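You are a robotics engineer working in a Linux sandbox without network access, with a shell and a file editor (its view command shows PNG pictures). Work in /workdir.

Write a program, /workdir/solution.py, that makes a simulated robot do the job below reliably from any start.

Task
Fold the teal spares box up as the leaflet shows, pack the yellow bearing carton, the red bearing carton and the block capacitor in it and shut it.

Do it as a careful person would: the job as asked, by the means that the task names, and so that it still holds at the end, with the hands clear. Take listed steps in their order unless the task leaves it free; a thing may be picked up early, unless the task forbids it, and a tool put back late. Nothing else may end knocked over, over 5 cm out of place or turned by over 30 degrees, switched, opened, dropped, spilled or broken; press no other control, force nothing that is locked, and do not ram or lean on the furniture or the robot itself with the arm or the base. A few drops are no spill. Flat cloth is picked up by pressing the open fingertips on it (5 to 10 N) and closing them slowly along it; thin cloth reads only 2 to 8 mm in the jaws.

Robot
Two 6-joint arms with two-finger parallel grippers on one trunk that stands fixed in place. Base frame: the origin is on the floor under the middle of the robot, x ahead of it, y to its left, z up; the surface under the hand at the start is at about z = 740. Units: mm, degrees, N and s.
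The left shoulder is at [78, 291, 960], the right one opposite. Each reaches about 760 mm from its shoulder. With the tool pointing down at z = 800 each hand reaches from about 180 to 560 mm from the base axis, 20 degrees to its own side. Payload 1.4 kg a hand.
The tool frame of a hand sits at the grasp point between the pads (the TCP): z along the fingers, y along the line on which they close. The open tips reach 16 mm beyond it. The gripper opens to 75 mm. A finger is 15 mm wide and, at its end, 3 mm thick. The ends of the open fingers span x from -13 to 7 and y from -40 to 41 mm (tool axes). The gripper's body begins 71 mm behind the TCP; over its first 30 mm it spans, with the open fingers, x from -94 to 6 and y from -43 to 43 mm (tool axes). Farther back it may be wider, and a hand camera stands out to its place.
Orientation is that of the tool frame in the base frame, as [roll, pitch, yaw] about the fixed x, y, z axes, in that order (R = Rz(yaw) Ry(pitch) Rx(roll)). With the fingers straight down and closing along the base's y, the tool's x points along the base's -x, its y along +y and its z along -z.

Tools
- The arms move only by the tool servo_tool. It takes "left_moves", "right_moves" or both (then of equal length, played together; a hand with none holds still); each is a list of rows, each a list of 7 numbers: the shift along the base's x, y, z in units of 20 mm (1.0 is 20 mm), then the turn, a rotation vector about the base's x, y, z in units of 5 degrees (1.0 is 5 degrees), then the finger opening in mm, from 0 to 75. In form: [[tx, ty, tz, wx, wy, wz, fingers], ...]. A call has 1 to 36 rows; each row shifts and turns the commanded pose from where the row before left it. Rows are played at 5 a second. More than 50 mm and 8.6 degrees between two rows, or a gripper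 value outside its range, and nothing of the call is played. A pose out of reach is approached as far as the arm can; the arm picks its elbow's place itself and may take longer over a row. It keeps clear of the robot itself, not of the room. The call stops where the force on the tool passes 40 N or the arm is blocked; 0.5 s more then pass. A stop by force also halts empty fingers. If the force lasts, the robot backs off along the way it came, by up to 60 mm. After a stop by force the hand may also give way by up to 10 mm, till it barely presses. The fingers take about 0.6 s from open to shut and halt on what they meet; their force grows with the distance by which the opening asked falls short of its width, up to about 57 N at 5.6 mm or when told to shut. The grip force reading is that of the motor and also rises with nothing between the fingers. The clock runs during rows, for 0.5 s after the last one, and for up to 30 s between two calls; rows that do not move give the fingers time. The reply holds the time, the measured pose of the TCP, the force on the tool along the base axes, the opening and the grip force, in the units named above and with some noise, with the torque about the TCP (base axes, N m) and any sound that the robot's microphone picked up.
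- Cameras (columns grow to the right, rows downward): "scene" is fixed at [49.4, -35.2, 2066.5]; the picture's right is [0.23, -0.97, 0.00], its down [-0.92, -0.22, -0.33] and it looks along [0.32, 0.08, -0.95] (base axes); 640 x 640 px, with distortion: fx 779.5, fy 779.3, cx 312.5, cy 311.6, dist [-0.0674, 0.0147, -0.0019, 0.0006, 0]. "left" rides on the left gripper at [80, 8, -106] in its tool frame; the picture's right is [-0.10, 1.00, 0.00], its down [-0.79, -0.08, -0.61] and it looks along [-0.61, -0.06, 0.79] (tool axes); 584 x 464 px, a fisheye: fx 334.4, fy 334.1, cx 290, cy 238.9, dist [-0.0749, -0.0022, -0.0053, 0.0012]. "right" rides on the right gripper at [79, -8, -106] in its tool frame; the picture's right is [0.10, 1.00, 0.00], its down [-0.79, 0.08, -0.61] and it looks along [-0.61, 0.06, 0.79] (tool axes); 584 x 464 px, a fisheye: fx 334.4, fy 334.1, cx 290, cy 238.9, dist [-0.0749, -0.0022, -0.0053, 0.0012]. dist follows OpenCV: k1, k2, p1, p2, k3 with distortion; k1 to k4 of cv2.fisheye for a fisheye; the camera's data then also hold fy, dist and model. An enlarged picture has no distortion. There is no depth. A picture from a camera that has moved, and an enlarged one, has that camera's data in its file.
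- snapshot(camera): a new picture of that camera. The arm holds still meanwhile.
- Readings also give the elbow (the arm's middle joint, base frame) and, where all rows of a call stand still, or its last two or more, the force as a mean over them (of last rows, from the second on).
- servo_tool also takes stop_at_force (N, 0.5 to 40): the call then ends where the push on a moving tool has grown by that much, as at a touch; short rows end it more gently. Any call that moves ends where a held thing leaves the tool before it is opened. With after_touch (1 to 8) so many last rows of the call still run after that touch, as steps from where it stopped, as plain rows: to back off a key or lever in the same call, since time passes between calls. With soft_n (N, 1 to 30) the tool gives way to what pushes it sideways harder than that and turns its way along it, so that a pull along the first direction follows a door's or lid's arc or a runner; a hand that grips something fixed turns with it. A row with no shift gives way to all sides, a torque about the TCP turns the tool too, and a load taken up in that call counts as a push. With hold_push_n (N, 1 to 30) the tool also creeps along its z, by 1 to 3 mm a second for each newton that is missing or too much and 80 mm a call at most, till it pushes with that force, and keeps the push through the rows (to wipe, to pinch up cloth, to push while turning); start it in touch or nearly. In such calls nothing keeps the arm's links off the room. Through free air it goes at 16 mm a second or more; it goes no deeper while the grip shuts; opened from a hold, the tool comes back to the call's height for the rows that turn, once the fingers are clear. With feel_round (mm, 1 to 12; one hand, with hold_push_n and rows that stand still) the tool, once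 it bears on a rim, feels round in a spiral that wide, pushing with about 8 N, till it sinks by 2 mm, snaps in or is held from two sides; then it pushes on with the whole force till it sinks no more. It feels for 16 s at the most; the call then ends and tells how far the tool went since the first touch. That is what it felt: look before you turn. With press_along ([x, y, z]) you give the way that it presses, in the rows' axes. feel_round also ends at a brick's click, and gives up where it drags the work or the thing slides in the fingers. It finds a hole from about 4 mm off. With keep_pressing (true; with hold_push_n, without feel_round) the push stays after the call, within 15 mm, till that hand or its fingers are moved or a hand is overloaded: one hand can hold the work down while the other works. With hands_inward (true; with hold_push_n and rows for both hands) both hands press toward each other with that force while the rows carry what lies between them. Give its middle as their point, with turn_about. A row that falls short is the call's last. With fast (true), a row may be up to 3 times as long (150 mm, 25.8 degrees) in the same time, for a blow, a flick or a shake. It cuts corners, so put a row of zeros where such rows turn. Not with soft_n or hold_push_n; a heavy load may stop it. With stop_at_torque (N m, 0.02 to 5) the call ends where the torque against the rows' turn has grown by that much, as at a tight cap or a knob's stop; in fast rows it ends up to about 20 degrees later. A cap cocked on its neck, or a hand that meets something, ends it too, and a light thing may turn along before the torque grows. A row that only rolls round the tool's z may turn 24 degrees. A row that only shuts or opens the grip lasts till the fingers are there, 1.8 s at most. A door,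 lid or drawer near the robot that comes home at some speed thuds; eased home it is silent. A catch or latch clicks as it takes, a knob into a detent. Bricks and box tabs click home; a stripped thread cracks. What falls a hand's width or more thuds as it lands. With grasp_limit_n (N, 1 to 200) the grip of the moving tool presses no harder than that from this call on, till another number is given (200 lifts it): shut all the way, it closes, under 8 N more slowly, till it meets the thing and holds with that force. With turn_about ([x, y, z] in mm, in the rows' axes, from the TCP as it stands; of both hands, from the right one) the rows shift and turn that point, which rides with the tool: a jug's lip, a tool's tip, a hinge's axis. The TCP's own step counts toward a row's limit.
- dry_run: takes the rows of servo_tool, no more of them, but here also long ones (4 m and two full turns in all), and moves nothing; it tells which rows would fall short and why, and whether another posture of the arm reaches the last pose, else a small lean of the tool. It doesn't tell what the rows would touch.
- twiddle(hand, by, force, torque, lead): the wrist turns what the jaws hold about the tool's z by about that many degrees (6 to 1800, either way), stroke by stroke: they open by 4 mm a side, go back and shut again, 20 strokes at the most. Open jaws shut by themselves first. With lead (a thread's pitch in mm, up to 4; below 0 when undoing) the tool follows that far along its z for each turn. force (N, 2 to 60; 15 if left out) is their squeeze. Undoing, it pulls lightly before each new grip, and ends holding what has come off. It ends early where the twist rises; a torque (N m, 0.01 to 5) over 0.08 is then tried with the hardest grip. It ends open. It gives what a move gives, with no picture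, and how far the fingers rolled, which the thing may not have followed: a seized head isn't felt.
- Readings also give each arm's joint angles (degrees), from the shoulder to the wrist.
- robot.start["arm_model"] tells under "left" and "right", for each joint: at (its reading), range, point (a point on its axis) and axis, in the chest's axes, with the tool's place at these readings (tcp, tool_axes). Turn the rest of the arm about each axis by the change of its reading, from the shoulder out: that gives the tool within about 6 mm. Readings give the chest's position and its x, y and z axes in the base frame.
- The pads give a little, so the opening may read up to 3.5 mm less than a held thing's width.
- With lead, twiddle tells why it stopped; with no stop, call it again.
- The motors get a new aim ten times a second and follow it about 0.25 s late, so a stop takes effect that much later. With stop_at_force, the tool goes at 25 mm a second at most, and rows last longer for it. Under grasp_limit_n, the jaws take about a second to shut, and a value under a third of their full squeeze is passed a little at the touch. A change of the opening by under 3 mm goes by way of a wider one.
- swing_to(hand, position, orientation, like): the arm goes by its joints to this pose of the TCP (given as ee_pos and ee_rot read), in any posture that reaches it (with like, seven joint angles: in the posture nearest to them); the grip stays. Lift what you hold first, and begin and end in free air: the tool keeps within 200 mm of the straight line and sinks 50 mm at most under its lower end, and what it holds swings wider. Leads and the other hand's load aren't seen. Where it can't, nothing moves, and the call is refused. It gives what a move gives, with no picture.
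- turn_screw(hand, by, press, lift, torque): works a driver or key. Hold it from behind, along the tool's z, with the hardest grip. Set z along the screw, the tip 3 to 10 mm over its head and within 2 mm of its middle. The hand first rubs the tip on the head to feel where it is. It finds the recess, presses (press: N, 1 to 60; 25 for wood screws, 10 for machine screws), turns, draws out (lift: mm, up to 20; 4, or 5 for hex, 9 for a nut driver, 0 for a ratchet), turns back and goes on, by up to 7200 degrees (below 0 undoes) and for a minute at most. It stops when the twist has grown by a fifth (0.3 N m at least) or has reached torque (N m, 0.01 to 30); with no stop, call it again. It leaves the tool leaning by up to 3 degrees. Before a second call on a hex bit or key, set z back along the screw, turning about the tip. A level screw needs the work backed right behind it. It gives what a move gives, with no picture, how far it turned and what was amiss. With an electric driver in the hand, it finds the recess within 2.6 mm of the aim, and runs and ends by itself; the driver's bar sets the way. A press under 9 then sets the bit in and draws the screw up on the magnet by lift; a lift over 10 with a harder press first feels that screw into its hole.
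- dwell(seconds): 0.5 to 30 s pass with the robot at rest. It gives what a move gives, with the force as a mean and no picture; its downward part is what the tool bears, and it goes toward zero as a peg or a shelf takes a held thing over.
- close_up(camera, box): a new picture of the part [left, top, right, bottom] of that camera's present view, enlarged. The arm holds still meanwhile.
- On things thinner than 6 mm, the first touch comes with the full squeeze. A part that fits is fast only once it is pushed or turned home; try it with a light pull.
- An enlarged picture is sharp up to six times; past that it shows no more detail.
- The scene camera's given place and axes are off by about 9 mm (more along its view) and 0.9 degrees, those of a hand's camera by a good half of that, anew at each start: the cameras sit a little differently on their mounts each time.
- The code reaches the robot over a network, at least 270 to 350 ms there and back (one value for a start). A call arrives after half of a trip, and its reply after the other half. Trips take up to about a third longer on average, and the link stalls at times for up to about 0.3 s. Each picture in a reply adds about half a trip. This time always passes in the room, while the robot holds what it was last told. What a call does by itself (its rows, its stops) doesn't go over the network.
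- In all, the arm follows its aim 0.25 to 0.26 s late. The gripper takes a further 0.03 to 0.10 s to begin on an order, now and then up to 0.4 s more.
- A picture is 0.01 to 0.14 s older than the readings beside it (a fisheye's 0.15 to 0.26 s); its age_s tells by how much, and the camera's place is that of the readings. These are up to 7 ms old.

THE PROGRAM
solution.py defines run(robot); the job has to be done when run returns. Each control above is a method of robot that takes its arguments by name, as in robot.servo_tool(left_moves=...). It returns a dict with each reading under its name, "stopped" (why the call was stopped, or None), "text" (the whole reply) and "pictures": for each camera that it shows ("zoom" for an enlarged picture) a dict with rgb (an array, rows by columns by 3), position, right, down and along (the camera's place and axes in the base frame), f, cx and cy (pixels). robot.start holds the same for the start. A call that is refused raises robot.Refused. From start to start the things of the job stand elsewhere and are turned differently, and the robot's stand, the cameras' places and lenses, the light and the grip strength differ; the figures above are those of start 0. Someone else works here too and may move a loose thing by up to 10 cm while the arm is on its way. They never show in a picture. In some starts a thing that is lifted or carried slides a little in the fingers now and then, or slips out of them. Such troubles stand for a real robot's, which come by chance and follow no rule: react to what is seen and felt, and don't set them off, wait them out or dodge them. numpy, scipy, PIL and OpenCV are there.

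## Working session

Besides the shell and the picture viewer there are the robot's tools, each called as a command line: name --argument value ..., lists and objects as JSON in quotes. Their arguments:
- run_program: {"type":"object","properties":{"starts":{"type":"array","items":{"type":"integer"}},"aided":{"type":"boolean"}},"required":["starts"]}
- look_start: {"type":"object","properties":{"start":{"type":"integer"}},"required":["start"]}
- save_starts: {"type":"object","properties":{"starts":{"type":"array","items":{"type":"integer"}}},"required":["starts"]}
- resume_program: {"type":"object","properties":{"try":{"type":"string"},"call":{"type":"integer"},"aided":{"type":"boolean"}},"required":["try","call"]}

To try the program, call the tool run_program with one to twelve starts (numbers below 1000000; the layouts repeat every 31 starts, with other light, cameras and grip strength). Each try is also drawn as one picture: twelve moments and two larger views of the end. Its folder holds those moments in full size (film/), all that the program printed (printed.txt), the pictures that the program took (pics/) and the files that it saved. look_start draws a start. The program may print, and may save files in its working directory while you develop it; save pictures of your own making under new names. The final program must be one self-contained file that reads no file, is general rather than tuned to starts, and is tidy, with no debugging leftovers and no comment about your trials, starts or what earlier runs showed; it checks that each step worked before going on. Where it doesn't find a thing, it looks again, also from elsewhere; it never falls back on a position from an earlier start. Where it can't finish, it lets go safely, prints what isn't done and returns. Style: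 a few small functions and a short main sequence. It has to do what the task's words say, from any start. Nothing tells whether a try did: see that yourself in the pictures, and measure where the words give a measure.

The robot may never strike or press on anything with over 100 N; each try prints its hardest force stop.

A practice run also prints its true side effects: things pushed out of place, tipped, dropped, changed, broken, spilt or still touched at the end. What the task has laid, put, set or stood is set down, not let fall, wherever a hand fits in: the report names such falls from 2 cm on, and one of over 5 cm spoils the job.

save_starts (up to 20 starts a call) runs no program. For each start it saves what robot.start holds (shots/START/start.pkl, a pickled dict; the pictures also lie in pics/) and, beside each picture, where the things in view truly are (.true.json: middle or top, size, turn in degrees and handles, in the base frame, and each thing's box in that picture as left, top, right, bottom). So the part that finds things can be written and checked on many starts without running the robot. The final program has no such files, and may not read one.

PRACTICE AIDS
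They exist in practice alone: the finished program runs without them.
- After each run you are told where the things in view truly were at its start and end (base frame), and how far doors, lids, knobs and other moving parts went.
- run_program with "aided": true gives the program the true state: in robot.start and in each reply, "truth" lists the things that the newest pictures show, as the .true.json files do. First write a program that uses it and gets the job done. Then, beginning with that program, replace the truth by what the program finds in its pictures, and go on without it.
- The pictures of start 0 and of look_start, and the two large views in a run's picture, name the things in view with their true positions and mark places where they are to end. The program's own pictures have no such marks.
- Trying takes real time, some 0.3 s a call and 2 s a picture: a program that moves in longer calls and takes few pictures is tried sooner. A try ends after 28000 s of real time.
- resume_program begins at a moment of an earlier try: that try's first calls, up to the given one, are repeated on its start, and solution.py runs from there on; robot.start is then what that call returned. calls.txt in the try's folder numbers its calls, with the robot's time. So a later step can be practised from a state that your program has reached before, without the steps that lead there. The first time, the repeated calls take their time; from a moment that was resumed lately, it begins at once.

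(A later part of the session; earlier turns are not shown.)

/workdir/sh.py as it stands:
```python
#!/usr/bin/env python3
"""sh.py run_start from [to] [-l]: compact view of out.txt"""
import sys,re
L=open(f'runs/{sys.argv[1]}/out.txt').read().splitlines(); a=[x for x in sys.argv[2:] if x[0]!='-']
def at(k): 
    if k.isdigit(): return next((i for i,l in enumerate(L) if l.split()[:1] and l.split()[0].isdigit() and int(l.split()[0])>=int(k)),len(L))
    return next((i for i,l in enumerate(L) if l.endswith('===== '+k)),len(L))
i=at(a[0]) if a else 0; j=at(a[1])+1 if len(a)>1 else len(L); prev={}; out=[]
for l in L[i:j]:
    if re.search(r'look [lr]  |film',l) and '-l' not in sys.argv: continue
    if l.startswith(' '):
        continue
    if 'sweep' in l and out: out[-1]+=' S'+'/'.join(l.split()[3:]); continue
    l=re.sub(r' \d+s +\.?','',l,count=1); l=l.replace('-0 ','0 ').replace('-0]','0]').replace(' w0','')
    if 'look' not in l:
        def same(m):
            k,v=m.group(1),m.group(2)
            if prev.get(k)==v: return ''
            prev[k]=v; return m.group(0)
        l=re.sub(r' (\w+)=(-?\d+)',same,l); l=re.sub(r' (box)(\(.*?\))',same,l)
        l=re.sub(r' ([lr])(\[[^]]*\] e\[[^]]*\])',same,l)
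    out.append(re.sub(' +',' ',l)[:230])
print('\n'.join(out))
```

```bash
cd /workdir; ./sh.py 027_start22 find | cut -c1-260; ./sh.py 027_start53 R | tail -20 | cut -c1-170; ./sh.py 027_start82 R | tail -8 | cut -c1-170; ./sh.py 027_start53 find R | grep -E "F\[0 0 -16\].*box" | cut -c1-150;./sh.py 027_start82 find R | grep -E "F\[0 0 -16\].*box" | cut -c1-150
```

```text
8===== find
9 l[-148 45 42] e[2 0 -1] r[172 2 44] e[2 2 1] box(483,2,0,-67,t0) 
12 l[-151 42 10] e[-1 -3 -2] r[169 0 8] e[-1 0 -4] 
13 l[-150 45 4] e[0 0 1] F[0 0 -16] r[170 3 6] e[0 3 3] F[0 0 -16] box(483,2,1,-67,t0) 
14 l[-141 -14 7] e[-15 141 4] F[0 0 -16] r[178 -7 10] e[7 20 7] F[0 0 -16] box(457,-17,1,-61,t0) stopped in row 8 (left hand): the force on the tool passed its limit at 40 N (the readings are from after the stop); the commanded po
14TROUBLE a move was stopped: stopped in row 8 (left hand): the force on the tool passed its limit at 40 N (the readings are from after the stop); the commanded pose is now the measured one
16 l[-146 -21 82] e[-4 -7 -3] w16 r[177 -19 80] e[-1 -10 -5] w16 box(456,-17,1,-61,t0) 
44 r[-2 -84 48] e[-2 -2 4] F[0 4 -1] l[0 8 4] e[-1 -2 1] F[0 -2 -20] rs=86  S62/60/0.8
45 r[-2 -72 48] e[-2 1 6] F[0 4 -1] F[0 -2 -20] rs=102  S71/71/0.8
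46 r[-2 -62 44] e[-2 0 5] F[0 3 -1] F[0 -2 -20] rs=115  S82/80/0.8
47 r[-2 -55 39] e[-2 0 4] F[0 3 -2] F[0 -2 -20] rs=130  S91/89/0.8
48 r[-2 -53 34] e[-2 -4 5] F[0 3 -3] F[0 -1 -20] rs=136 rbe=-3 rfe=-3  S100/93/0.9
49 r[-2 -51 33] e[-2 -5 7] F[0 3 -4] l[0 8 3] e[-1 -2 1] F[0 -1 -20] rs=138 rbe=-6 rfe=-6  S104/95/1.0
50 r[-2 -51 32] e[-2 -6 7] F[0 3 -5] F[0 -2 -20] rs=140 rbe=-11 rfe=-11  S106/96/1.3
51 r[-3 -51 31] e[-3 -6 7] F[0 4 -6] l[0 8 4] e[0 -2 1] F[0 -2 -20] rs=141 rbe=-14 rfe=-14  S106/96/1.6
52 r[-3 -51 30] e[-3 -6 6] F[0 5 -7] F[0 -2 -20] rs=142 rbe=-17 rfe=-17  S106/97/1.8
53 r[-3 -51 29] e[-3 -6 5] F[0 5 -8] F[0 -3 -20] rs=143 rfe=-19  S106/98/2.1
54 F[0 6 -8] l[0 8 3] e[-1 -2 1] F[0 -3 -20] rs=144 rbe=-18 rfe=-20  S106/98/2.3
55 r[-4 -51 29] e[-4 -6 5] F[0 6 -9] l[0 8 4] e[0 -2 1] F[0 -3 -20] rfe=-21  S106/98/2.5
56 r[-4 -51 29] e[-4 -6 4] F[0 6 -10] F[0 -3 -20] rbe=-19 rfe=-22  S106/98/2.6
57 F[0 6 -10] F[0 -3 -20] rfe=-23  S106/98/2.6
58 F[0 6 -10] F[0 -3 -20]  S106/98/2.6
59 F[0 6 -10] F[0 -3 -20]  S106/98/2.6
60 r[-4 -51 29] e[-4 -6 5] F[0 6 -10] F[0 -3 -20] rbe=-20  S106/98/2.6
61 F[0 6 -10] F[0 -3 -20]  S106/98/2.6
61TROUBLE a panel would not bend far enough
63 l[-2 6 85] e[-2 -2 0] w16 r[-4 -52 85] e[0 -1 0] w16 box(417,-47,1,-47,t0) rs=86 rbe=-6 rfe=-10 
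57 r[-3 -52 27] e[-3 -9 5] F[0 6 -10] F[0 -3 -20] rs=144 rbe=-18  S109/98/2.6
58 F[0 6 -10] F[0 -3 -20] rfe=-21  S109/99/2.6
59 r[-3 -53 27] e[-3 -10 6] F[0 6 -10] F[0 -3 -20]  S110/98/2.6
60 r[-2 -52 27] e[-2 -9 6] F[0 6 -10] F[0 -3 -20]  S109/98/2.6
61 r[-3 -52 27] e[-3 -9 5] F[0 6 -10] F[0 -3 -20] rbe=-20 rfe=-22  S109/99/2.6
62 r[-3 -52 27] e[-3 -9 6] F[0 6 -10] l[-1 10 5] e[-1 0 3] F[0 -3 -20] rfe=-23  S110/99/2.6
62TROUBLE a panel would not bend far enough
64 l[-2 8 85] e[-1 -2 0] w16 r[-3 -52 84] e[-1 0 -1] w16 box(419,-20,1,-42,t0) rs=86 rbe=-6 rfe=-10 
13 l[-150 46 4] e[0 1 1] F[0 0 -16] r[169 1 7] e[-1 1 4] F[0 0 -16] box(483,2,1,-67,t0) 
14 l[-123 -155 5] e[1 0 2] F[0 0 -16] r[173 -48 6] e[0 -20 3] F[0 0 -16] box(392,-49,1,-48,t0) 
22 l[-131 -25 4] e[6 -5 1] F[0 0 -16] r[188 -14 6] e[6 -4 3] F[0 0 -16] box(389,-71,1,-46,t0) 
14 l[10 -161 3] e[2 -1 1] F[0 0 -16] r[-28 86 4] e[-18 2 1] F[0 0 -16] box(404,-39,0,-54,t0) 
21 l[-44 0 5] e[1 0 2] F[0 0 -16] r[225 0 4] e[0 0 1] F[0 0 -16] box(404,-39,0,-54,t0) 
22 l[-39 -33 5] e[3 -9 2] F[0 0 -16] r[211 61 5] e[-3 1 2] F[0 0 -16] box(393,-45,0,-41,t0) 
```

```bash
cd /workdir; ls runs | grep 018; for d in runs/018*; do ls $d | tr '\n' ' '; echo; done; grep -h -E "ls=1[3-6]|rs=1[3-6]|side.{0,6}1[3-6][0-9]" runs/018*/out.txt | cut -c1-260 | head -30; ./sh.py 027_start53 R | head -16 | cut -c1-170
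python3 - <<'E'
import pickle,numpy as np
np.set_printoptions(precision=0,suppress=True)
for r in ('027_start53','027_start82','026_start20'):
    L,M=pickle.load(open(f'/workdir/runs/{r}/log.pkl','rb'))
    print([ (m[1][0],np.round(m[8]).astype(int).tolist()) for m in M if abs(m[6][2]+16)<.1][:16])
E
```

```text
018_start13
018_start44
018_start75
calls.txt film film.png out.txt pics printed.txt solution.py 
calls.txt film film.png out.txt pics printed.txt solution.py 
calls.txt film film.png out.txt pics printed.txt solution.py 
24 41s to125 A [-59.3  46.1] B [-33.4  35.5] lean 22 F [-6. -3.] w 28.0 g 1.1 box [0.3 0.6 1. ] y-0 t0 rs=136 rbe=-3 rfe=-3  
25 42s to145 A [-62.7  40.4] B [-36.7  30.1] lean 22 F [-7. -9.] w 28.0 g 0.8 box [0.3 0.6 1. ] y-0 t0 rs=143 rbe=-16 rfe=-16  
26 44s to165 A [-63.2  35.1] B [-37.6  25.3] lean 21 F [ -7. -16.] w 27.4 g 0.1 box [0.3 0.6 1. ] y-0 t0 rs=148 rbe=-31 rfe=-31  
27 45s to185 A [-65.7  25.7] B [-40.2  15.8] lean 21 F [ -3. -19.] w 27.4 g 0.2 box [0.3 0.6 1. ] y-0 t0 rs=161 rbe=-77 rfe=-77  
24===== R
25 r[-1 -93 61] e[-1 -1 1] w75 l[-292 211 144] e[0 4 -1] w75 box(389,-71,1,-46,t0) 
27 r[-2 -95 9] e[-2 -3 -1] w75 
28 r[-1 -92 3] e[-1 0 2] w75 F[0 0 -18] box(389,-71,0,-46,t0) 
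28felt [-1.1 0.5 2.0] [0.1 -0.1 0.0]
29 r[-2 -94 3] e[-1 -2 0] w75 F[0 0 -23] 
30 r[-2 -90 4] e[0 -1 0] w68 F[0 1 -23] 
31 r[-3 -89 17] e[-2 -2 2] w65 F[0 6 -25] rs=30 
32 r[0 -89 59] e[0 -1 0] w75 rs=9 
33 r[-1 -135 64] e[-1 1 -1] l[0 11 62] e[0 1 -2] 
35 l[-1 11 9] e[-1 1 -3] 
36 l[-1 11 3] e[-1 1 0] F[0 0 -20] 
38 r[-2 -136 14] e[-2 0 1] l[0 9 3] e[-1 -1 1] F[0 0 -20] 
39 r[-1 -135 6] e[-1 0 2] F[0 0 -2] l[0 9 4] e[-1 -1 1] F[0 0 -20] 
40 r[-2 -124 21] e[-2 2 6] F[0 13 0] l[0 7 4] e[0 -3 1] F[0 -7 -20] rs=28 
41 r[-2 -116 33] e[-2 6 10] F[0 14 -1] F[0 -7 -20] rs=45  S11/24/1.0
[('l', [6, -2, 18]), ('r', [-7, -2, 18]), ('l', [4, -1, 13]), ('r', [-9, -2, 18]), ('l', [1, -2, 18]), ('r', [4, 0, 19]), ('l', [2, -4, 14]), ('r', [-5, -3, 17])]
[('l', [-7, 4, 19]), ('r', [-2, -1, 19]), ('l', [-2, 2, 15]), ('r', [-6, -2, 14]), ('l', [3, -2, 18]), ('r', [4, 1, 17]), ('l', [0, 1, 14]), ('r', [-3, 0, 16])]
[('l', [-6, 3, 17]), ('r', [1, 1, 17]), ('l', [1, 1, 14]), ('r', [2, 2, 17]), ('l', [-5, 4, 17]), ('r', [2, 0, 16]), ('l', [-2, 2, 15]), ('r', [5, 0, 17]), ('l', [1, -2, 18]), ('r', [-6, 0, 16]), ('l', [5, -3, 15]), ('r', [0, -1, 17]), ('l', [2, -4, 16]), ('r', [4, 1, 16]), ('l', [-4, 5, 17]), ('r', [3, 1, 16])]
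```

```bash
cd /workdir; wc -l src/*.py; cat src/a_base.py
```

```text
  289 src/a_base.py
  265 src/b_box.py
  288 src/c_cell.py
  214 src/d_fold.py
 1056 total
"""Fold the teal spares box, pack two cartons and a capacitor in it and shut it.

Lengths are in mm, angles in degrees, forces in N. A pose is a 4 x 4 matrix; that of a
hand has its origin between the ends of the fingers. The box frame lies on the table
under the middle of the floor panel, with x toward the lid.
"""
from collections import namedtuple

import cv2
import numpy as np
from scipy.ndimage import map_coordinates
from scipy.optimize import least_squares
from scipy.spatial.transform import Rotation

TABLE = 740.0
CARD = 2.7
OPEN = 75.0
UP = np.array([0.0, 0.0, 1.0])
HANDS = ("left", "right")


class Trouble(Exception):
    """A step did not work."""


# ---------------------------------------------------------------- poses

def heading(angle):
    return np.array([np.cos(np.radians(angle)), np.sin(np.radians(angle)), 0.0])


def wrap(angle):
    return (angle + 180.0) % 360.0 - 180.0


def shift(vector):
    pose = np.eye(4)
    pose[:3, 3] = vector
    return pose


def turn(vector, about=(0.0, 0.0, 0.0)):
    """The pose that turns by a rotation vector about a point."""
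    pose = np.eye(4)
    pose[:3, :3] = cv2.Rodrigues(np.radians(np.asarray(vector, float)))[0]
    pose[:3, 3] = about - pose[:3, :3] @ about
    return pose


def turn_between(first, second):
    return Rotation.from_matrix(second[:3, :3] @ first[:3, :3].T).as_rotvec(degrees=True)


def blend(first, second, share):
    pose = turn(share * turn_between(first, second)) @ first
    pose[:3, 3] = first[:3, 3] + share * (second[:3, 3] - first[:3, 3])
    return pose


def carry(pose, points):
    return np.asarray(points, float) @ pose[:3, :3].T + pose[:3, 3]


def on_table(place):
    """The pose of a frame that lies on the table at (x, y, heading)."""
    return shift([place[0], place[1], TABLE]) @ turn(UP * place[2])


def aim(point, camera, pitch=0.0, lean=0.0, toward=0.0):
    """A hand that points down at a point, with its camera on the side of a heading.

    Its top is tipped to the camera's side by pitch, then to the heading toward by lean.
    """
    upright = turn(UP * camera) @ np.diag([1.0, -1.0, -1.0, 1.0])
    return shift(point) @ turn(heading(toward + 90) * lean) @ turn(heading(camera + 90) * pitch) @ upright


# ---------------------------------------------------------------- arms

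SHOULDERS = {"left": np.array([60.0, 300.0, 960.0]), "right": np.array([60.0, -300.0, 960.0])}
JOINT_AXES = np.eye(3)[[2, 1, 1, 1, 0, 2]]
LINKS = np.array([[20, 0, 0], [0, 0, 264], [0, 0, 252.2], [0, 0, 74], [0, 0, 0], [43.8, 0, 182.5]])
JOINT_RANGE = np.array([[-110, 110], [-85, 115], [20, 155], [-73, 100], [-85, 85], [-117, 117]])
STIFFNESS = np.radians([80e3, 80e3, 80e3, 12e3, 12e3, 12e3])  # N mm per degree
FRICTION = np.array([0.12, 0.35, 0.28, 0.34, 0.24, 0.18])  # how far a moving joint trails its command
FLEX = 0.065  # the share of a joint's give that its reading misses
TCP = shift([0, 0, -16])
# Balls (link, x, y, z, radius) that cover the forearm, the wrist, the hand and its camera.
BALLS = np.array([[3, 0, 0, -180, 34], [3, 0, 0, -110, 30], [3, 0, 0, -40, 36], [3, 10, 0, 14, 46], [4, 0, 0, -9, 32],
                  [4, -68, 0, -3, 35], [6, -44, 0, -170, 31], [6, -44, 0, -125, 31], [6, -13, 0, -57, 20], [6, 0, 0, -10, 11],
                  [6, -89, 60, -87, 8], [6, -89, -60, -87, 8], [6, -80, 0, -95, 18], [6, -10, 42, -95, 10],
                  [6, -10, -42, -95, 10], [6, 38, 0, -135, 8], [6, 87, 0, -133, 15]])

# A way point of a hand: its pose, its opening, and the force and torque (N mm) that it exerts.
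Way = namedtuple("Way", "pose width push", defaults=[np.zeros(6)])


def chain(hand, joints):
    """The poses of the shoulder and of the six links, the last being the hand; joints may be an array of postures."""
    poses = [np.broadcast_to(shift(SHOULDERS[hand]), (*joints.shape[:-1], 4, 4))]
    for axis, link, angles in zip(JOINT_AXES, LINKS, np.moveaxis(np.radians(joints), -1, 0)):
        skew = np.pad(np.cross(np.eye(3), axis), (0, 1))
        turned = np.eye(4) + np.multiply.outer(np.sin(angles), skew) + np.multiply.outer(1 - np.cos(angles), skew @ skew)
        poses.append(poses[-1] @ turned @ shift(link))
    return np.stack(poses, -3)


def solve(hand, pose, bent=0):
    """The joint angles for a pose of the hand, or an array of poses; the elbow stays bent by so much."""
    axes = pose[..., :3, :3]
    wrist = pose[..., :3, 3] - axes @ LINKS[5] - SHOULDERS[hand]
    swing = np.arctan2(wrist[..., 1], wrist[..., 0])
    outward = np.stack([np.cos(swing), np.sin(swing), 0 * swing], -1)
    fingers = axes[..., 2]
    pitch = np.arctan2(-(fingers * outward).sum(-1), -fingers[..., 2])
    tilt = -np.arcsin((fingers * np.cross(UP, outward)).sum(-1))
    unrolled = UP * np.sin(pitch)[..., None] - outward * np.cos(pitch)[..., None]
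    roll = np.arctan2(-(unrolled * axes[..., 1]).sum(-1), (unrolled * axes[..., 0]).sum(-1))
    upper, fore, link = LINKS[1:4, 2]
    out = np.hypot(wrist[..., 0], wrist[..., 1]) - LINKS[0, 0] + link * np.sin(pitch)
    high = wrist[..., 2] + link * np.cos(pitch)
    elbow = np.arccos(np.clip((out ** 2 + high ** 2 - upper ** 2 - fore ** 2) / (2 * upper * fore), -1, heading(bent)[0]))
    lift = np.arctan2(out, high) - np.arctan2(fore * np.sin(elbow), upper + fore * np.cos(elbow))
    return np.degrees(np.stack([swing, lift, elbow, np.pi + pitch - lift - elbow, tilt, roll], -1))


def joint_margins(hand, poses):
    """By how many degrees the tightest joint stays within its range at each pose."""
    joints = solve(hand, np.asarray(poses))
    return np.minimum(joints - JOINT_RANGE[:, 0], JOINT_RANGE[:, 1] - joints).min(-1)


def balls(hand, joints):
    poses = np.take(chain(hand, joints), BALLS[:, 0], -3)
    return np.einsum("...kij,kj->...ki", poses[..., :3, :3], BALLS[:, 1:4]) + poses[..., :3, 3]


def clearance(left, right):
    """How far the arms are apart in each pair of postures."""
    apart = np.linalg.norm(balls("left", left)[..., None, :] - balls("right", right)[..., None, :, :], axis=-1)
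    return (apart - BALLS[:, 4:] - BALLS[:, 4]).min((-2, -1))


def give(hand, joints, push):
    """By how much the soft joints give way when the hand pushes."""
    poses = chain(hand, joints)
    axes = np.einsum("...kij,kj->...ki", poses[..., :6, :3, :3], JOINT_AXES)
    levers = np.cross(axes, poses[..., 6:, :3, 3] - poses[..., :6, :3, 3])
    return np.einsum("...kj,...j->...k", np.concatenate([levers, axes], -1), push) / STIFFNESS


class Arm:
    """One soft arm: what it reads, what it was told and how both differ from the truth."""

    def __init__(self, name, start):
        self.name = name
        self.offsets = np.zeros(6)
        self.slack = np.zeros(6)
        self.read(start)
        self.lens = np.linalg.inv(self.read_pose) @ camera_pose(start["pictures"][name])
        self.mount = np.eye(4)
        self.restart()

    def read(self, reply):
        angles = Rotation.from_euler("xyz", reply[self.name + "_ee_rot"], degrees=True)
        tcp = shift(reply[self.name + "_ee_pos"]) @ turn(angles.as_rotvec(degrees=True))
        self.read_pose = tcp @ np.linalg.inv(TCP)
        self.joints = solve(self.name, self.read_pose)
        self.width = reply[self.name + "_width"]
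        self.grip = reply[self.name + "_finger_force"]

    def restart(self):
        """After a stop the robot commands about the pose that it measured."""
        self.command = self.read_pose @ TCP
        self.wanted, self.flex = self.joints, 0.0
        self.way = Way(self.pose, min(self.width, OPEN))
        self.adrift = True

    @property
    def pose(self):
        return chain(self.name, self.joints + self.offsets - self.flex)[6]

    def rows(self, way):
        """The rows that take the hand to a way point and make it push with its force."""
        joints = solve(self.name, way.pose, 17)
        wanted = joints - self.offsets
        self.slack = np.clip(self.slack + (wanted - self.wanted) / 0.3, -1, 1)
        deflection = give(self.name, joints, way.push)
        deep = chain(self.name, joints + deflection)[6] @ TCP
        excess = max(np.linalg.norm((deep - way.pose @ TCP)[:3, 3]) / 125, np.linalg.norm(turn_between(way.pose, deep)) / 20, 1)
        command = chain(self.name, wanted + FRICTION * self.slack + deflection / excess)[6] @ TCP
        step = np.r_[(command - self.command)[:3, 3] / 20, turn_between(self.command, command) / 5]
        count = int(max(np.linalg.norm(step[:3]) / 2.45, np.linalg.norm(step[3:]) / 1.7)) + 1
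        self.command, self.wanted, self.way, self.flex = command, wanted, way, FLEX * deflection / excess
        return [[*map(float, step / count), float(way.width)]] * count


def steps_between(first, second, step):
    """How many rows it takes between two way points, at step mm a row and with a gentle change of force."""
    return int(max(np.linalg.norm((second.pose - first.pose)[:3, 3]) / step,
                   np.linalg.norm(turn_between(first.pose, second.pose)) / 7,
                   np.linalg.norm((second.push - first.push)[:3]) / 5) - 1e-6) + 1


def between(first, second, count):
    return [Way(blend(first.pose, second.pose, share), second.width, first.push + share * (second.push - first.push))
            for share in np.arange(1, count + 1) / count]


def line(first, second, step):
    return between(first, second, steps_between(first, second, step))


# ---------------------------------------------------------------- cameras

def camera_pose(picture):
    pose = shift(picture["position"])
    axes = np.stack([picture["right"], picture["down"], picture["along"]], 1)
    pose[:3, :3] = Rotation.from_matrix(axes).as_matrix()
    return pose


def project(picture, eye, points):
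    """The pixels of points, for a camera at the pose eye."""
    x, y, z = np.moveaxis((points - eye[:3, 3]) @ eye[:3, :3], -1, 0)
    if picture.get("model") == "fisheye":
        radius = np.hypot(x, y) + 1e-9
        angle = np.minimum(np.arctan2(radius, z), 1.3)
        gain = angle * np.polyval([*picture["dist"][::-1], 1], angle ** 2) / radius
    else:
        k1, k2 = picture.get("dist", (0, 0))[:2]
        gain = np.polyval([k2, k1, 1], (x ** 2 + y ** 2) / z ** 2) / z
    return np.stack([picture["cx"] + picture["f"] * gain * x,
                     picture["cy"] + picture.get("fy", picture["f"]) * gain * y], -1)


def sample(image, pixels):
    return map_coordinates(image, [pixels[..., 1], pixels[..., 0]], order=1, cval=0.0)


def tealness(rgb):
    """Well above 0 on the card, below 0 on the table and on cut edges, near 0 on the grey robot."""
    rgb = rgb.astype("f4")
    return (rgb[..., 1] + rgb[..., 2] - 2 * rgb[..., 0]) / (rgb.sum(-1) + 30)


FINGER_ENDS = np.array([[5.3, -38.9, -0.3], [5.3, 38.9, -0.3]])


def find_finger_end(picture, near):
    """The pixel of the tip of a grey finger that is seen against the card, or None."""
    size, scale = 180, picture["f"] / 668
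    to_picture = np.array([[scale, 0, near[0] - scale * size / 2], [0, scale, near[1] - scale * size / 2]])
    patch = cv2.warpAffine(cv2.GaussianBlur(picture["rgb"].astype("f4"), (0, 0), 0.7), to_picture, (size, size),
                           flags=cv2.INTER_CUBIC | cv2.WARP_INVERSE_MAP, borderMode=cv2.BORDER_REPLICATE)
    grey = (np.ptp(patch, axis=-1) < 0.2 * (patch.max(-1) + 15)).astype("u1")
    labels = cv2.connectedComponents(cv2.morphologyEx(grey, cv2.MORPH_OPEN, np.ones((3, 3), "u1")))[1]
    if not labels[-1].any():
        return None
    finger = labels == np.bincount(labels[-1][labels[-1] > 0]).argmax()
    row = np.argmax(finger.any(1))
    column = int(np.nonzero(finger[row])[0].mean())
    if not (14 <= row <= size - 25 and 14 < column < size - 14) or finger[row + 12].sum() > 30:
        return None
    behind = np.median(patch[row - 12:row - 7, column - 6:column + 7], (0, 1))
    own = np.median(patch[row + 8:row + 14][finger[row + 8:row + 14]], 0)
    hue = behind - behind.mean()
    share = (patch[row - 8:row + 12, column - 12:column + 13] - own) @ hue / (hue @ (behind - own))
    tip = cv2.resize(share, None, fx=4, fy=4, interpolation=cv2.INTER_CUBIC) < 0.5
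    top = np.argmax(tip.sum(1) >= 24)
    if tip[top].sum() < 24:
        return None
    return to_picture @ [column - 12.375 + np.nonzero(tip[top:top + 24])[1].mean() / 4, row - 8.5 + top / 4, 1]


def fit_mount(picture, lens):
    """How a hand's camera is off its given place, from where it sees the open fingers; or None."""
    ends = [find_finger_end(picture, pixel) for pixel in project(picture, lens, FINGER_ENDS)]
    if ends[0] is None or ends[1] is None:
        return None

    def mount(error):
        return shift(error[:3]) @ turn(error[3:], lens[:3, 3])

    def misfit(error):
        pixels = project(picture, mount(error) @ lens, FINGER_ENDS) - ends
        return np.r_[pixels.ravel() * 1000 / picture["f"], error[:3] / 5, error[3:] / 0.4]

    return mount(least_squares(misfit, np.zeros(6)).x)
```

```bash
cd /workdir; cat src/b_box.py
```

```text
# ---------------------------------------------------------------- the box

# A panel hangs on its parent by a crease through the point hinge and lies toward the heading out.
Panel = namedtuple("Panel", "parent hinge out outline")


def both_halves(half):
    return half + [(x, -y) for x, y in half[::-1]]


def blank_panels():
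    panels = {
        "floor": Panel(None, (0, 0), 0, both_halves([(71.5, 76.5), (-71.5, 76.5)])),
        "front wall": Panel("floor", (-71.5, 0), 180, both_halves([(-71.5, 77.8), (-119.6, 77.8)])),
        "wall top": Panel("front wall", (-119.6, 0), 180, both_halves([(-119.6, 73.6), (-126.5, 73.6)])),
        "inner wall": Panel("wall top", (-126.5, 0), 180, both_halves(
            [(-126.5, 73.5), (-173, 70.7), (-173, 61), (-175.7, 59), (-175.7, 25), (-173, 23)])),
        "back wall": Panel("floor", (71.5, 0), 0, both_halves([(119.7, 77.8), (71.5, 77.8)])),
        "lid": Panel("back wall", (119.7, 0), 0, both_halves([(252.7, 72), (119.7, 72)])),
        "flap": Panel("lid", (252.7, 0), 0, both_halves([(293, 55.5), (252.7, 66.5)]))}
    for side, sign in (("left", 1), ("right", -1)):
        for name, parent, hinge, out, outline in (
                ("side", "floor", (0, 76.5), 90, [(68.2, 76.5), (68.2, 124.5), (-68.2, 124.5), (-68.2, 76.5)]),
                ("front ear", side + " side", (-68.2, 100), 180,
                 [(-68.2, 122.7), (-108, 122.7), (-127.8, 112.3), (-127.8, 79.4), (-68.2, 79.4)]),
                ("back ear", side + " side", (68.2, 100), 0,
                 [(68.2, 79.4), (123.3, 79.4), (123.3, 112.3), (104.5, 122.7), (68.2, 122.7)]),
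                ("wing", "lid", (200, 72), 90,
                 [(245, 72), (231, 111.7), (170, 111.7), (146, 98), (133, 87), (127.5, 79), (126, 72)])):
            panels[f"{side} {name}"] = Panel(parent, (hinge[0], sign * hinge[1]), sign * out,
                                             [(x, sign * y) for x, y in outline[::sign]])
    return panels


PANELS = blank_panels()
NAMES = list(PANELS)
MAP_CORNER = np.array([-200, -150])


def panel_map():
    """The number of the panel at each half millimetre of the flat blank."""
    numbers = np.full((600, 1040), -1, np.int32)
    for number, panel in enumerate(PANELS.values()):
        cv2.fillPoly(numbers, [np.rint((np.array(panel.outline) - MAP_CORNER) * 2).astype("i4")], number)
    return numbers


PANEL_MAP = panel_map()


def panel_at(points):
    cells = np.rint(np.clip((points[..., :2] - MAP_CORNER) * 2, 0, [1039, 599])).astype(int)
    return PANEL_MAP[cells[..., 1], cells[..., 0]]


def rim_points():
    """Points along the panels' edges: their panels, places and outward normals, and if the edge is a cut one."""
    rim = []
    for number, panel in enumerate(PANELS.values()):
        corners = np.c_[panel.outline, np.full(len(panel.outline), CARD / 2)]
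        for first, second in zip(corners, np.roll(corners, -1, 0)):
            length = np.linalg.norm(second - first)
            along = (second - first) / length
            rim += [(number, first + along * far, np.cross(along, UP)) for far in np.arange(4, length - 3, 5)]
    numbers, points, normals = map(np.array, zip(*rim))
    return numbers, points, normals, panel_at(points + 0.8 * normals) < 0


RIM_PANELS, RIM_POINTS, RIM_NORMALS, RIM_CUT = rim_points()


def panel_poses(shape):
    """The poses that take each panel from the flat blank to its place. A shape is x, y, heading and the creases' angles."""
    poses = {None: on_table(shape[:3])}
    for (name, panel), angle in zip(PANELS.items(), [0, *shape[3:]]):
        poses[name] = poses[panel.parent] @ turn(heading(panel.out - 90) * angle, (*panel.hinge, CARD / 2))
    return np.array([poses[name] for name in NAMES])


def first_hit(poses, origin, points):
    """Where the lines from origin through points first meet the card, as a share of the way to the points."""
    nearest = np.full(points.shape[:-1], np.inf)
    for number, back in enumerate(np.linalg.inv(poses)):
        start = carry(back, origin)
        rays = carry(back, points) - start
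        share = (CARD * (start[2] > CARD / 2) - start[2]) / (rays[..., 2] + 1e-9)
        meets = (share > 0) & (panel_at(start + share[..., None] * rays) == number)
        nearest = np.where(meets, np.minimum(nearest, share), nearest)
    return nearest


def rim_in_space(poses, origin):
    """The rim points on those faces of the card that look toward origin, and their outward normals."""
    poses = poses[RIM_PANELS]
    points = np.einsum("kij,kj->ki", poses[:, :3, :3], RIM_POINTS) + poses[:, :3, 3]
    faces = poses[:, :3, 2]
    points += faces * np.sign(((origin - points) * faces).sum(1))[:, None] * CARD / 2
    return points, np.einsum("kij,kj->ki", poses[:, :3, :3], RIM_NORMALS), faces


class View:
    """A picture, made ready for finding the card's edges in it."""

    def __init__(self, picture):
        self.picture = picture
        rgb = picture["rgb"].astype("f4")
        self.teal = tealness(rgb)
        self.level = rgb[..., 1] + rgb[..., 2] - 2 * rgb[..., 0]
        self.lit = (cv2.erode(cv2.dilate(rgb.max(-1), np.ones((5, 5))), np.ones((17, 17))) > 6).astype("f4")

    def rim(self, shape, eye):
        """The rim points that should show as an edge: their numbers, pixels and outward directions."""
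        poses, origin = panel_poses(shape), eye[:3, 3]
        points, normals, faces = rim_in_space(poses, origin)
        pixels = project(self.picture, eye, points)
        along = project(self.picture, eye, points + np.cross(normals, faces)) - pixels
        across = along[:, ::-1] * [1, -1] / (np.linalg.norm(along, axis=1)[:, None] + 1e-9)
        across *= np.sign(((project(self.picture, eye, points + normals) - pixels) * across).sum(1))[:, None]
        sight = (origin - points) / np.linalg.norm(origin - points, axis=1)[:, None]
        beyond = normals - sight * (normals * sight).sum(1)[:, None]
        beyond /= np.linalg.norm(beyond, axis=1)[:, None]
        free = np.isinf(first_hit(poses, origin, points + 2.5 * beyond))
        striped = RIM_CUT & ((normals * sight).sum(1) > 0.55) & (points[:, 2] > TABLE + 10)
        shown = (free | striped) & (first_hit(poses, origin, points) > 0.98) & (sample(self.lit, pixels) > 0.9)
        return np.nonzero(shown)[0], pixels[shown], across[shown]

    def edges(self, pixels, across, reach):
        """How far out from each pixel the teal ends, and whether such an end was found."""
        steps = np.arange(-reach - 6, reach + 6.1, 0.5)
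        lines = pixels[:, None] + steps[:, None] * across[:, None]
        aside = across[:, None, ::-1] * [2, -2]
        teal, level = (sum(sample(image, lines + k * aside) for k in (-1, 0, 1)) / 3 for image in (self.teal, self.level))
        ends = (teal[:, 6:-18] > 0.18) & (np.minimum(teal[:, 17:-7], teal[:, 22:-2]) < -0.04)
        drop = np.where(ends, level[:, 8:-16] - level[:, 16:-8], 0) / (1 + np.abs(steps[12:-12]) / reach)
        best = drop.argmax(1) + 12
        near = np.take_along_axis(level, best[:, None] + np.arange(-6, 7), 1)
        inside, outside = near[:, :2].mean(1)[:, None], near[:, -2:].mean(1)[:, None]
        filled = np.clip((near - outside) / (inside - outside + 1e-6), 0, 1).sum(1)
        return steps[best] + (filled - 6.5) / 2, drop.max(1, initial=0) > 8

    def agreement(self, shape, eye, panels=None):
        """How many rim points show an edge where they should, and how many plainly do not."""
        numbers, pixels, across = self.rim(shape, eye)
        if panels is not None:
            chosen = np.isin(RIM_PANELS[numbers], panels)
            pixels, across = pixels[chosen], across[chosen]
        found = self.edges(pixels, across, 2.5)[1]
        wrong = (sample(self.teal, pixels - 4 * across) < -0.1) | (sample(self.teal, pixels + 3 * across) > 0.25)
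        return found.sum(), (wrong & ~found).sum()


CELL = 4.0
GROUND = np.stack(np.meshgrid(np.arange(80, 900, CELL), np.arange(-560, 560, CELL), [TABLE], indexing="ij"), -1)[:, :, 0]


def search_box(views, shape, turns):
    """The place (x, y, heading) at which the box best covers the teal in some (view, eye) pairs."""
    votes = 0
    for view, eye in views:
        pixels = project(view.picture, eye, GROUND)
        teal = sample(view.teal, pixels) * sample(view.lit, pixels)
        votes = votes + 1.0 * (teal > 0.2) - 1.0 * (teal < -0.1)
    span = np.arange(-320, 321, CELL)
    patch = np.stack(np.meshgrid(span, span, [0], indexing="ij"), -1)[:, :, 0] + [shape[0], shape[1], TABLE]
    cover = np.isfinite(first_hit(panel_poses(shape), views[0][1][:3, 3], patch)).astype("f4")
    stamp = 2 * cover - cv2.dilate(cover, np.ones((11, 11)))
    middle = len(span) // 2
    votes = np.pad(np.clip(votes, -1, 1).astype("f4"), middle)
    best = []
    for angle in turns:
        turned = cv2.warpAffine(stamp, cv2.getRotationMatrix2D((middle, middle), float(angle), 1), stamp.shape)
        score, cell = cv2.minMaxLoc(cv2.matchTemplate(votes, turned, cv2.TM_CCORR))[1::2]
        best.append((score / cover.sum(), *GROUND[cell[1], cell[0], :2], shape[2] + angle))
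    return max(best)[0], np.array(max(best)[1:])


class Tracker:
    """A Kalman filter for the arms' joint offsets and the box's shape, fed by the hand cameras."""

    def __init__(self, arms):
        self.arms = arms
        self.state = np.zeros(15 + len(NAMES) - 1)
        self.cover = np.diag(np.r_[[2.5] * 12, 30, 30, 5, [0.2] * (len(NAMES) - 1)] ** 2)
        self.shape = self.state[12:]
        for number, arm in enumerate(arms.values()):
            arm.offsets = self.state[6 * number:6 * number + 6]

    @property
    def frame(self):
        return on_table(self.shape)

    def angle(self, name):
        return self.shape[2 + NAMES.index(name)]

    def forget(self, index, value, spread):
        self.state[index] = value
        self.cover[index, :] = self.cover[:, index] = 0
        self.cover[index, index] = np.square(spread)

    def expect_place(self, place):
        self.forget([12, 13, 14], place, [30, 30, 10])

    def expect_angle(self, name, angle, spread=8.0):
        self.forget(14 + NAMES.index(name), angle, spread)

    def eye(self, arm, view, state=None):
        """Where the camera truly was when it took a picture."""
        first = 6 * HANDS.index(arm.name)
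        offsets = (self.state if state is None else state)[first:first + 6]
        joints = solve(arm.name, camera_pose(view.picture) @ np.linalg.inv(arm.lens))
        return chain(arm.name, joints + offsets)[6] @ arm.mount @ arm.lens

    def fit(self, arm, view, state, reaches):
        """The state and covariance that best explain the edges in a picture."""
        first = 6 * HANDS.index(arm.name)
        drift = np.r_[np.zeros(12), 1.0, 1.0, 0.4, np.where(np.abs(self.shape[3:]) > 3, 1.5, 0.1)]
        drift[first:first + 6] = 0.15
        prior = np.linalg.inv(self.cover + np.diag(drift ** 2))
        state = state.copy()

        def pixels_at(state, numbers):
            eye = self.eye(arm, view, state)
            return project(view.picture, eye, rim_in_space(panel_poses(state[12:]), eye[:3, 3])[0][numbers])

        for reach in reaches:
            numbers, pixels, across = view.rim(state[12:], self.eye(arm, view, state))
            miss, found = view.edges(pixels, across, reach)
            slopes = np.zeros((len(numbers), len(state)))
            for index in np.nonzero(drift)[0]:
                nudged = state + 0.01 * (np.arange(len(state)) == index)
                slopes[:, index] = np.clip(((pixels_at(nudged, numbers) - pixels) * across).sum(1) / 0.01, -30, 30)
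            noise, step = max(reach / 4, 1.0), np.zeros(len(state))
            for _ in range(6):
                weights = found * np.where(RIM_CUT[numbers], 1, 0.1) / (noise ** 2 + (miss - slopes @ step) ** 2)
                information = prior + slopes.T @ (weights[:, None] * slopes)
                step = np.linalg.solve(information, prior @ (self.state - state) + slopes.T @ (weights * miss))
            state += step
        return state, np.linalg.inv(information)

    def update(self, arm, view, reaches=(20, 10, 5, 3, 3), guess=None):
        """Take in a picture; False if the box does not show in it as expected."""
        state = self.state.copy()
        if guess is not None:
            state[12:15] = guess
        state, cover = self.fit(arm, view, state, reaches)
        right, wrong = view.agreement(state[12:], self.eye(arm, view, state))
        self.last = (right, wrong, state - self.state)  #dbg
        if right < 30 or wrong > 0.45 * right:
            return False
        self.state[:], self.cover = state, cover
        return True

    def scan(self, arm, view, name, angles):
        """Try angles for one crease against a picture and go on from the best."""
        eye, shape = self.eye(arm, view), self.shape.copy()
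        scores = []
        for angle in angles:
            shape[2 + NAMES.index(name)] = angle
            right, wrong = view.agreement(shape, eye, [NAMES.index(name)])
            scores.append(right - 0.5 * wrong)
        self.scores = scores  #dbg
        self.expect_angle(name, angles[np.argmax(np.convolve(scores, [0.3, 1, 0.3], "same"))], 4.0)
        return max(scores)
```

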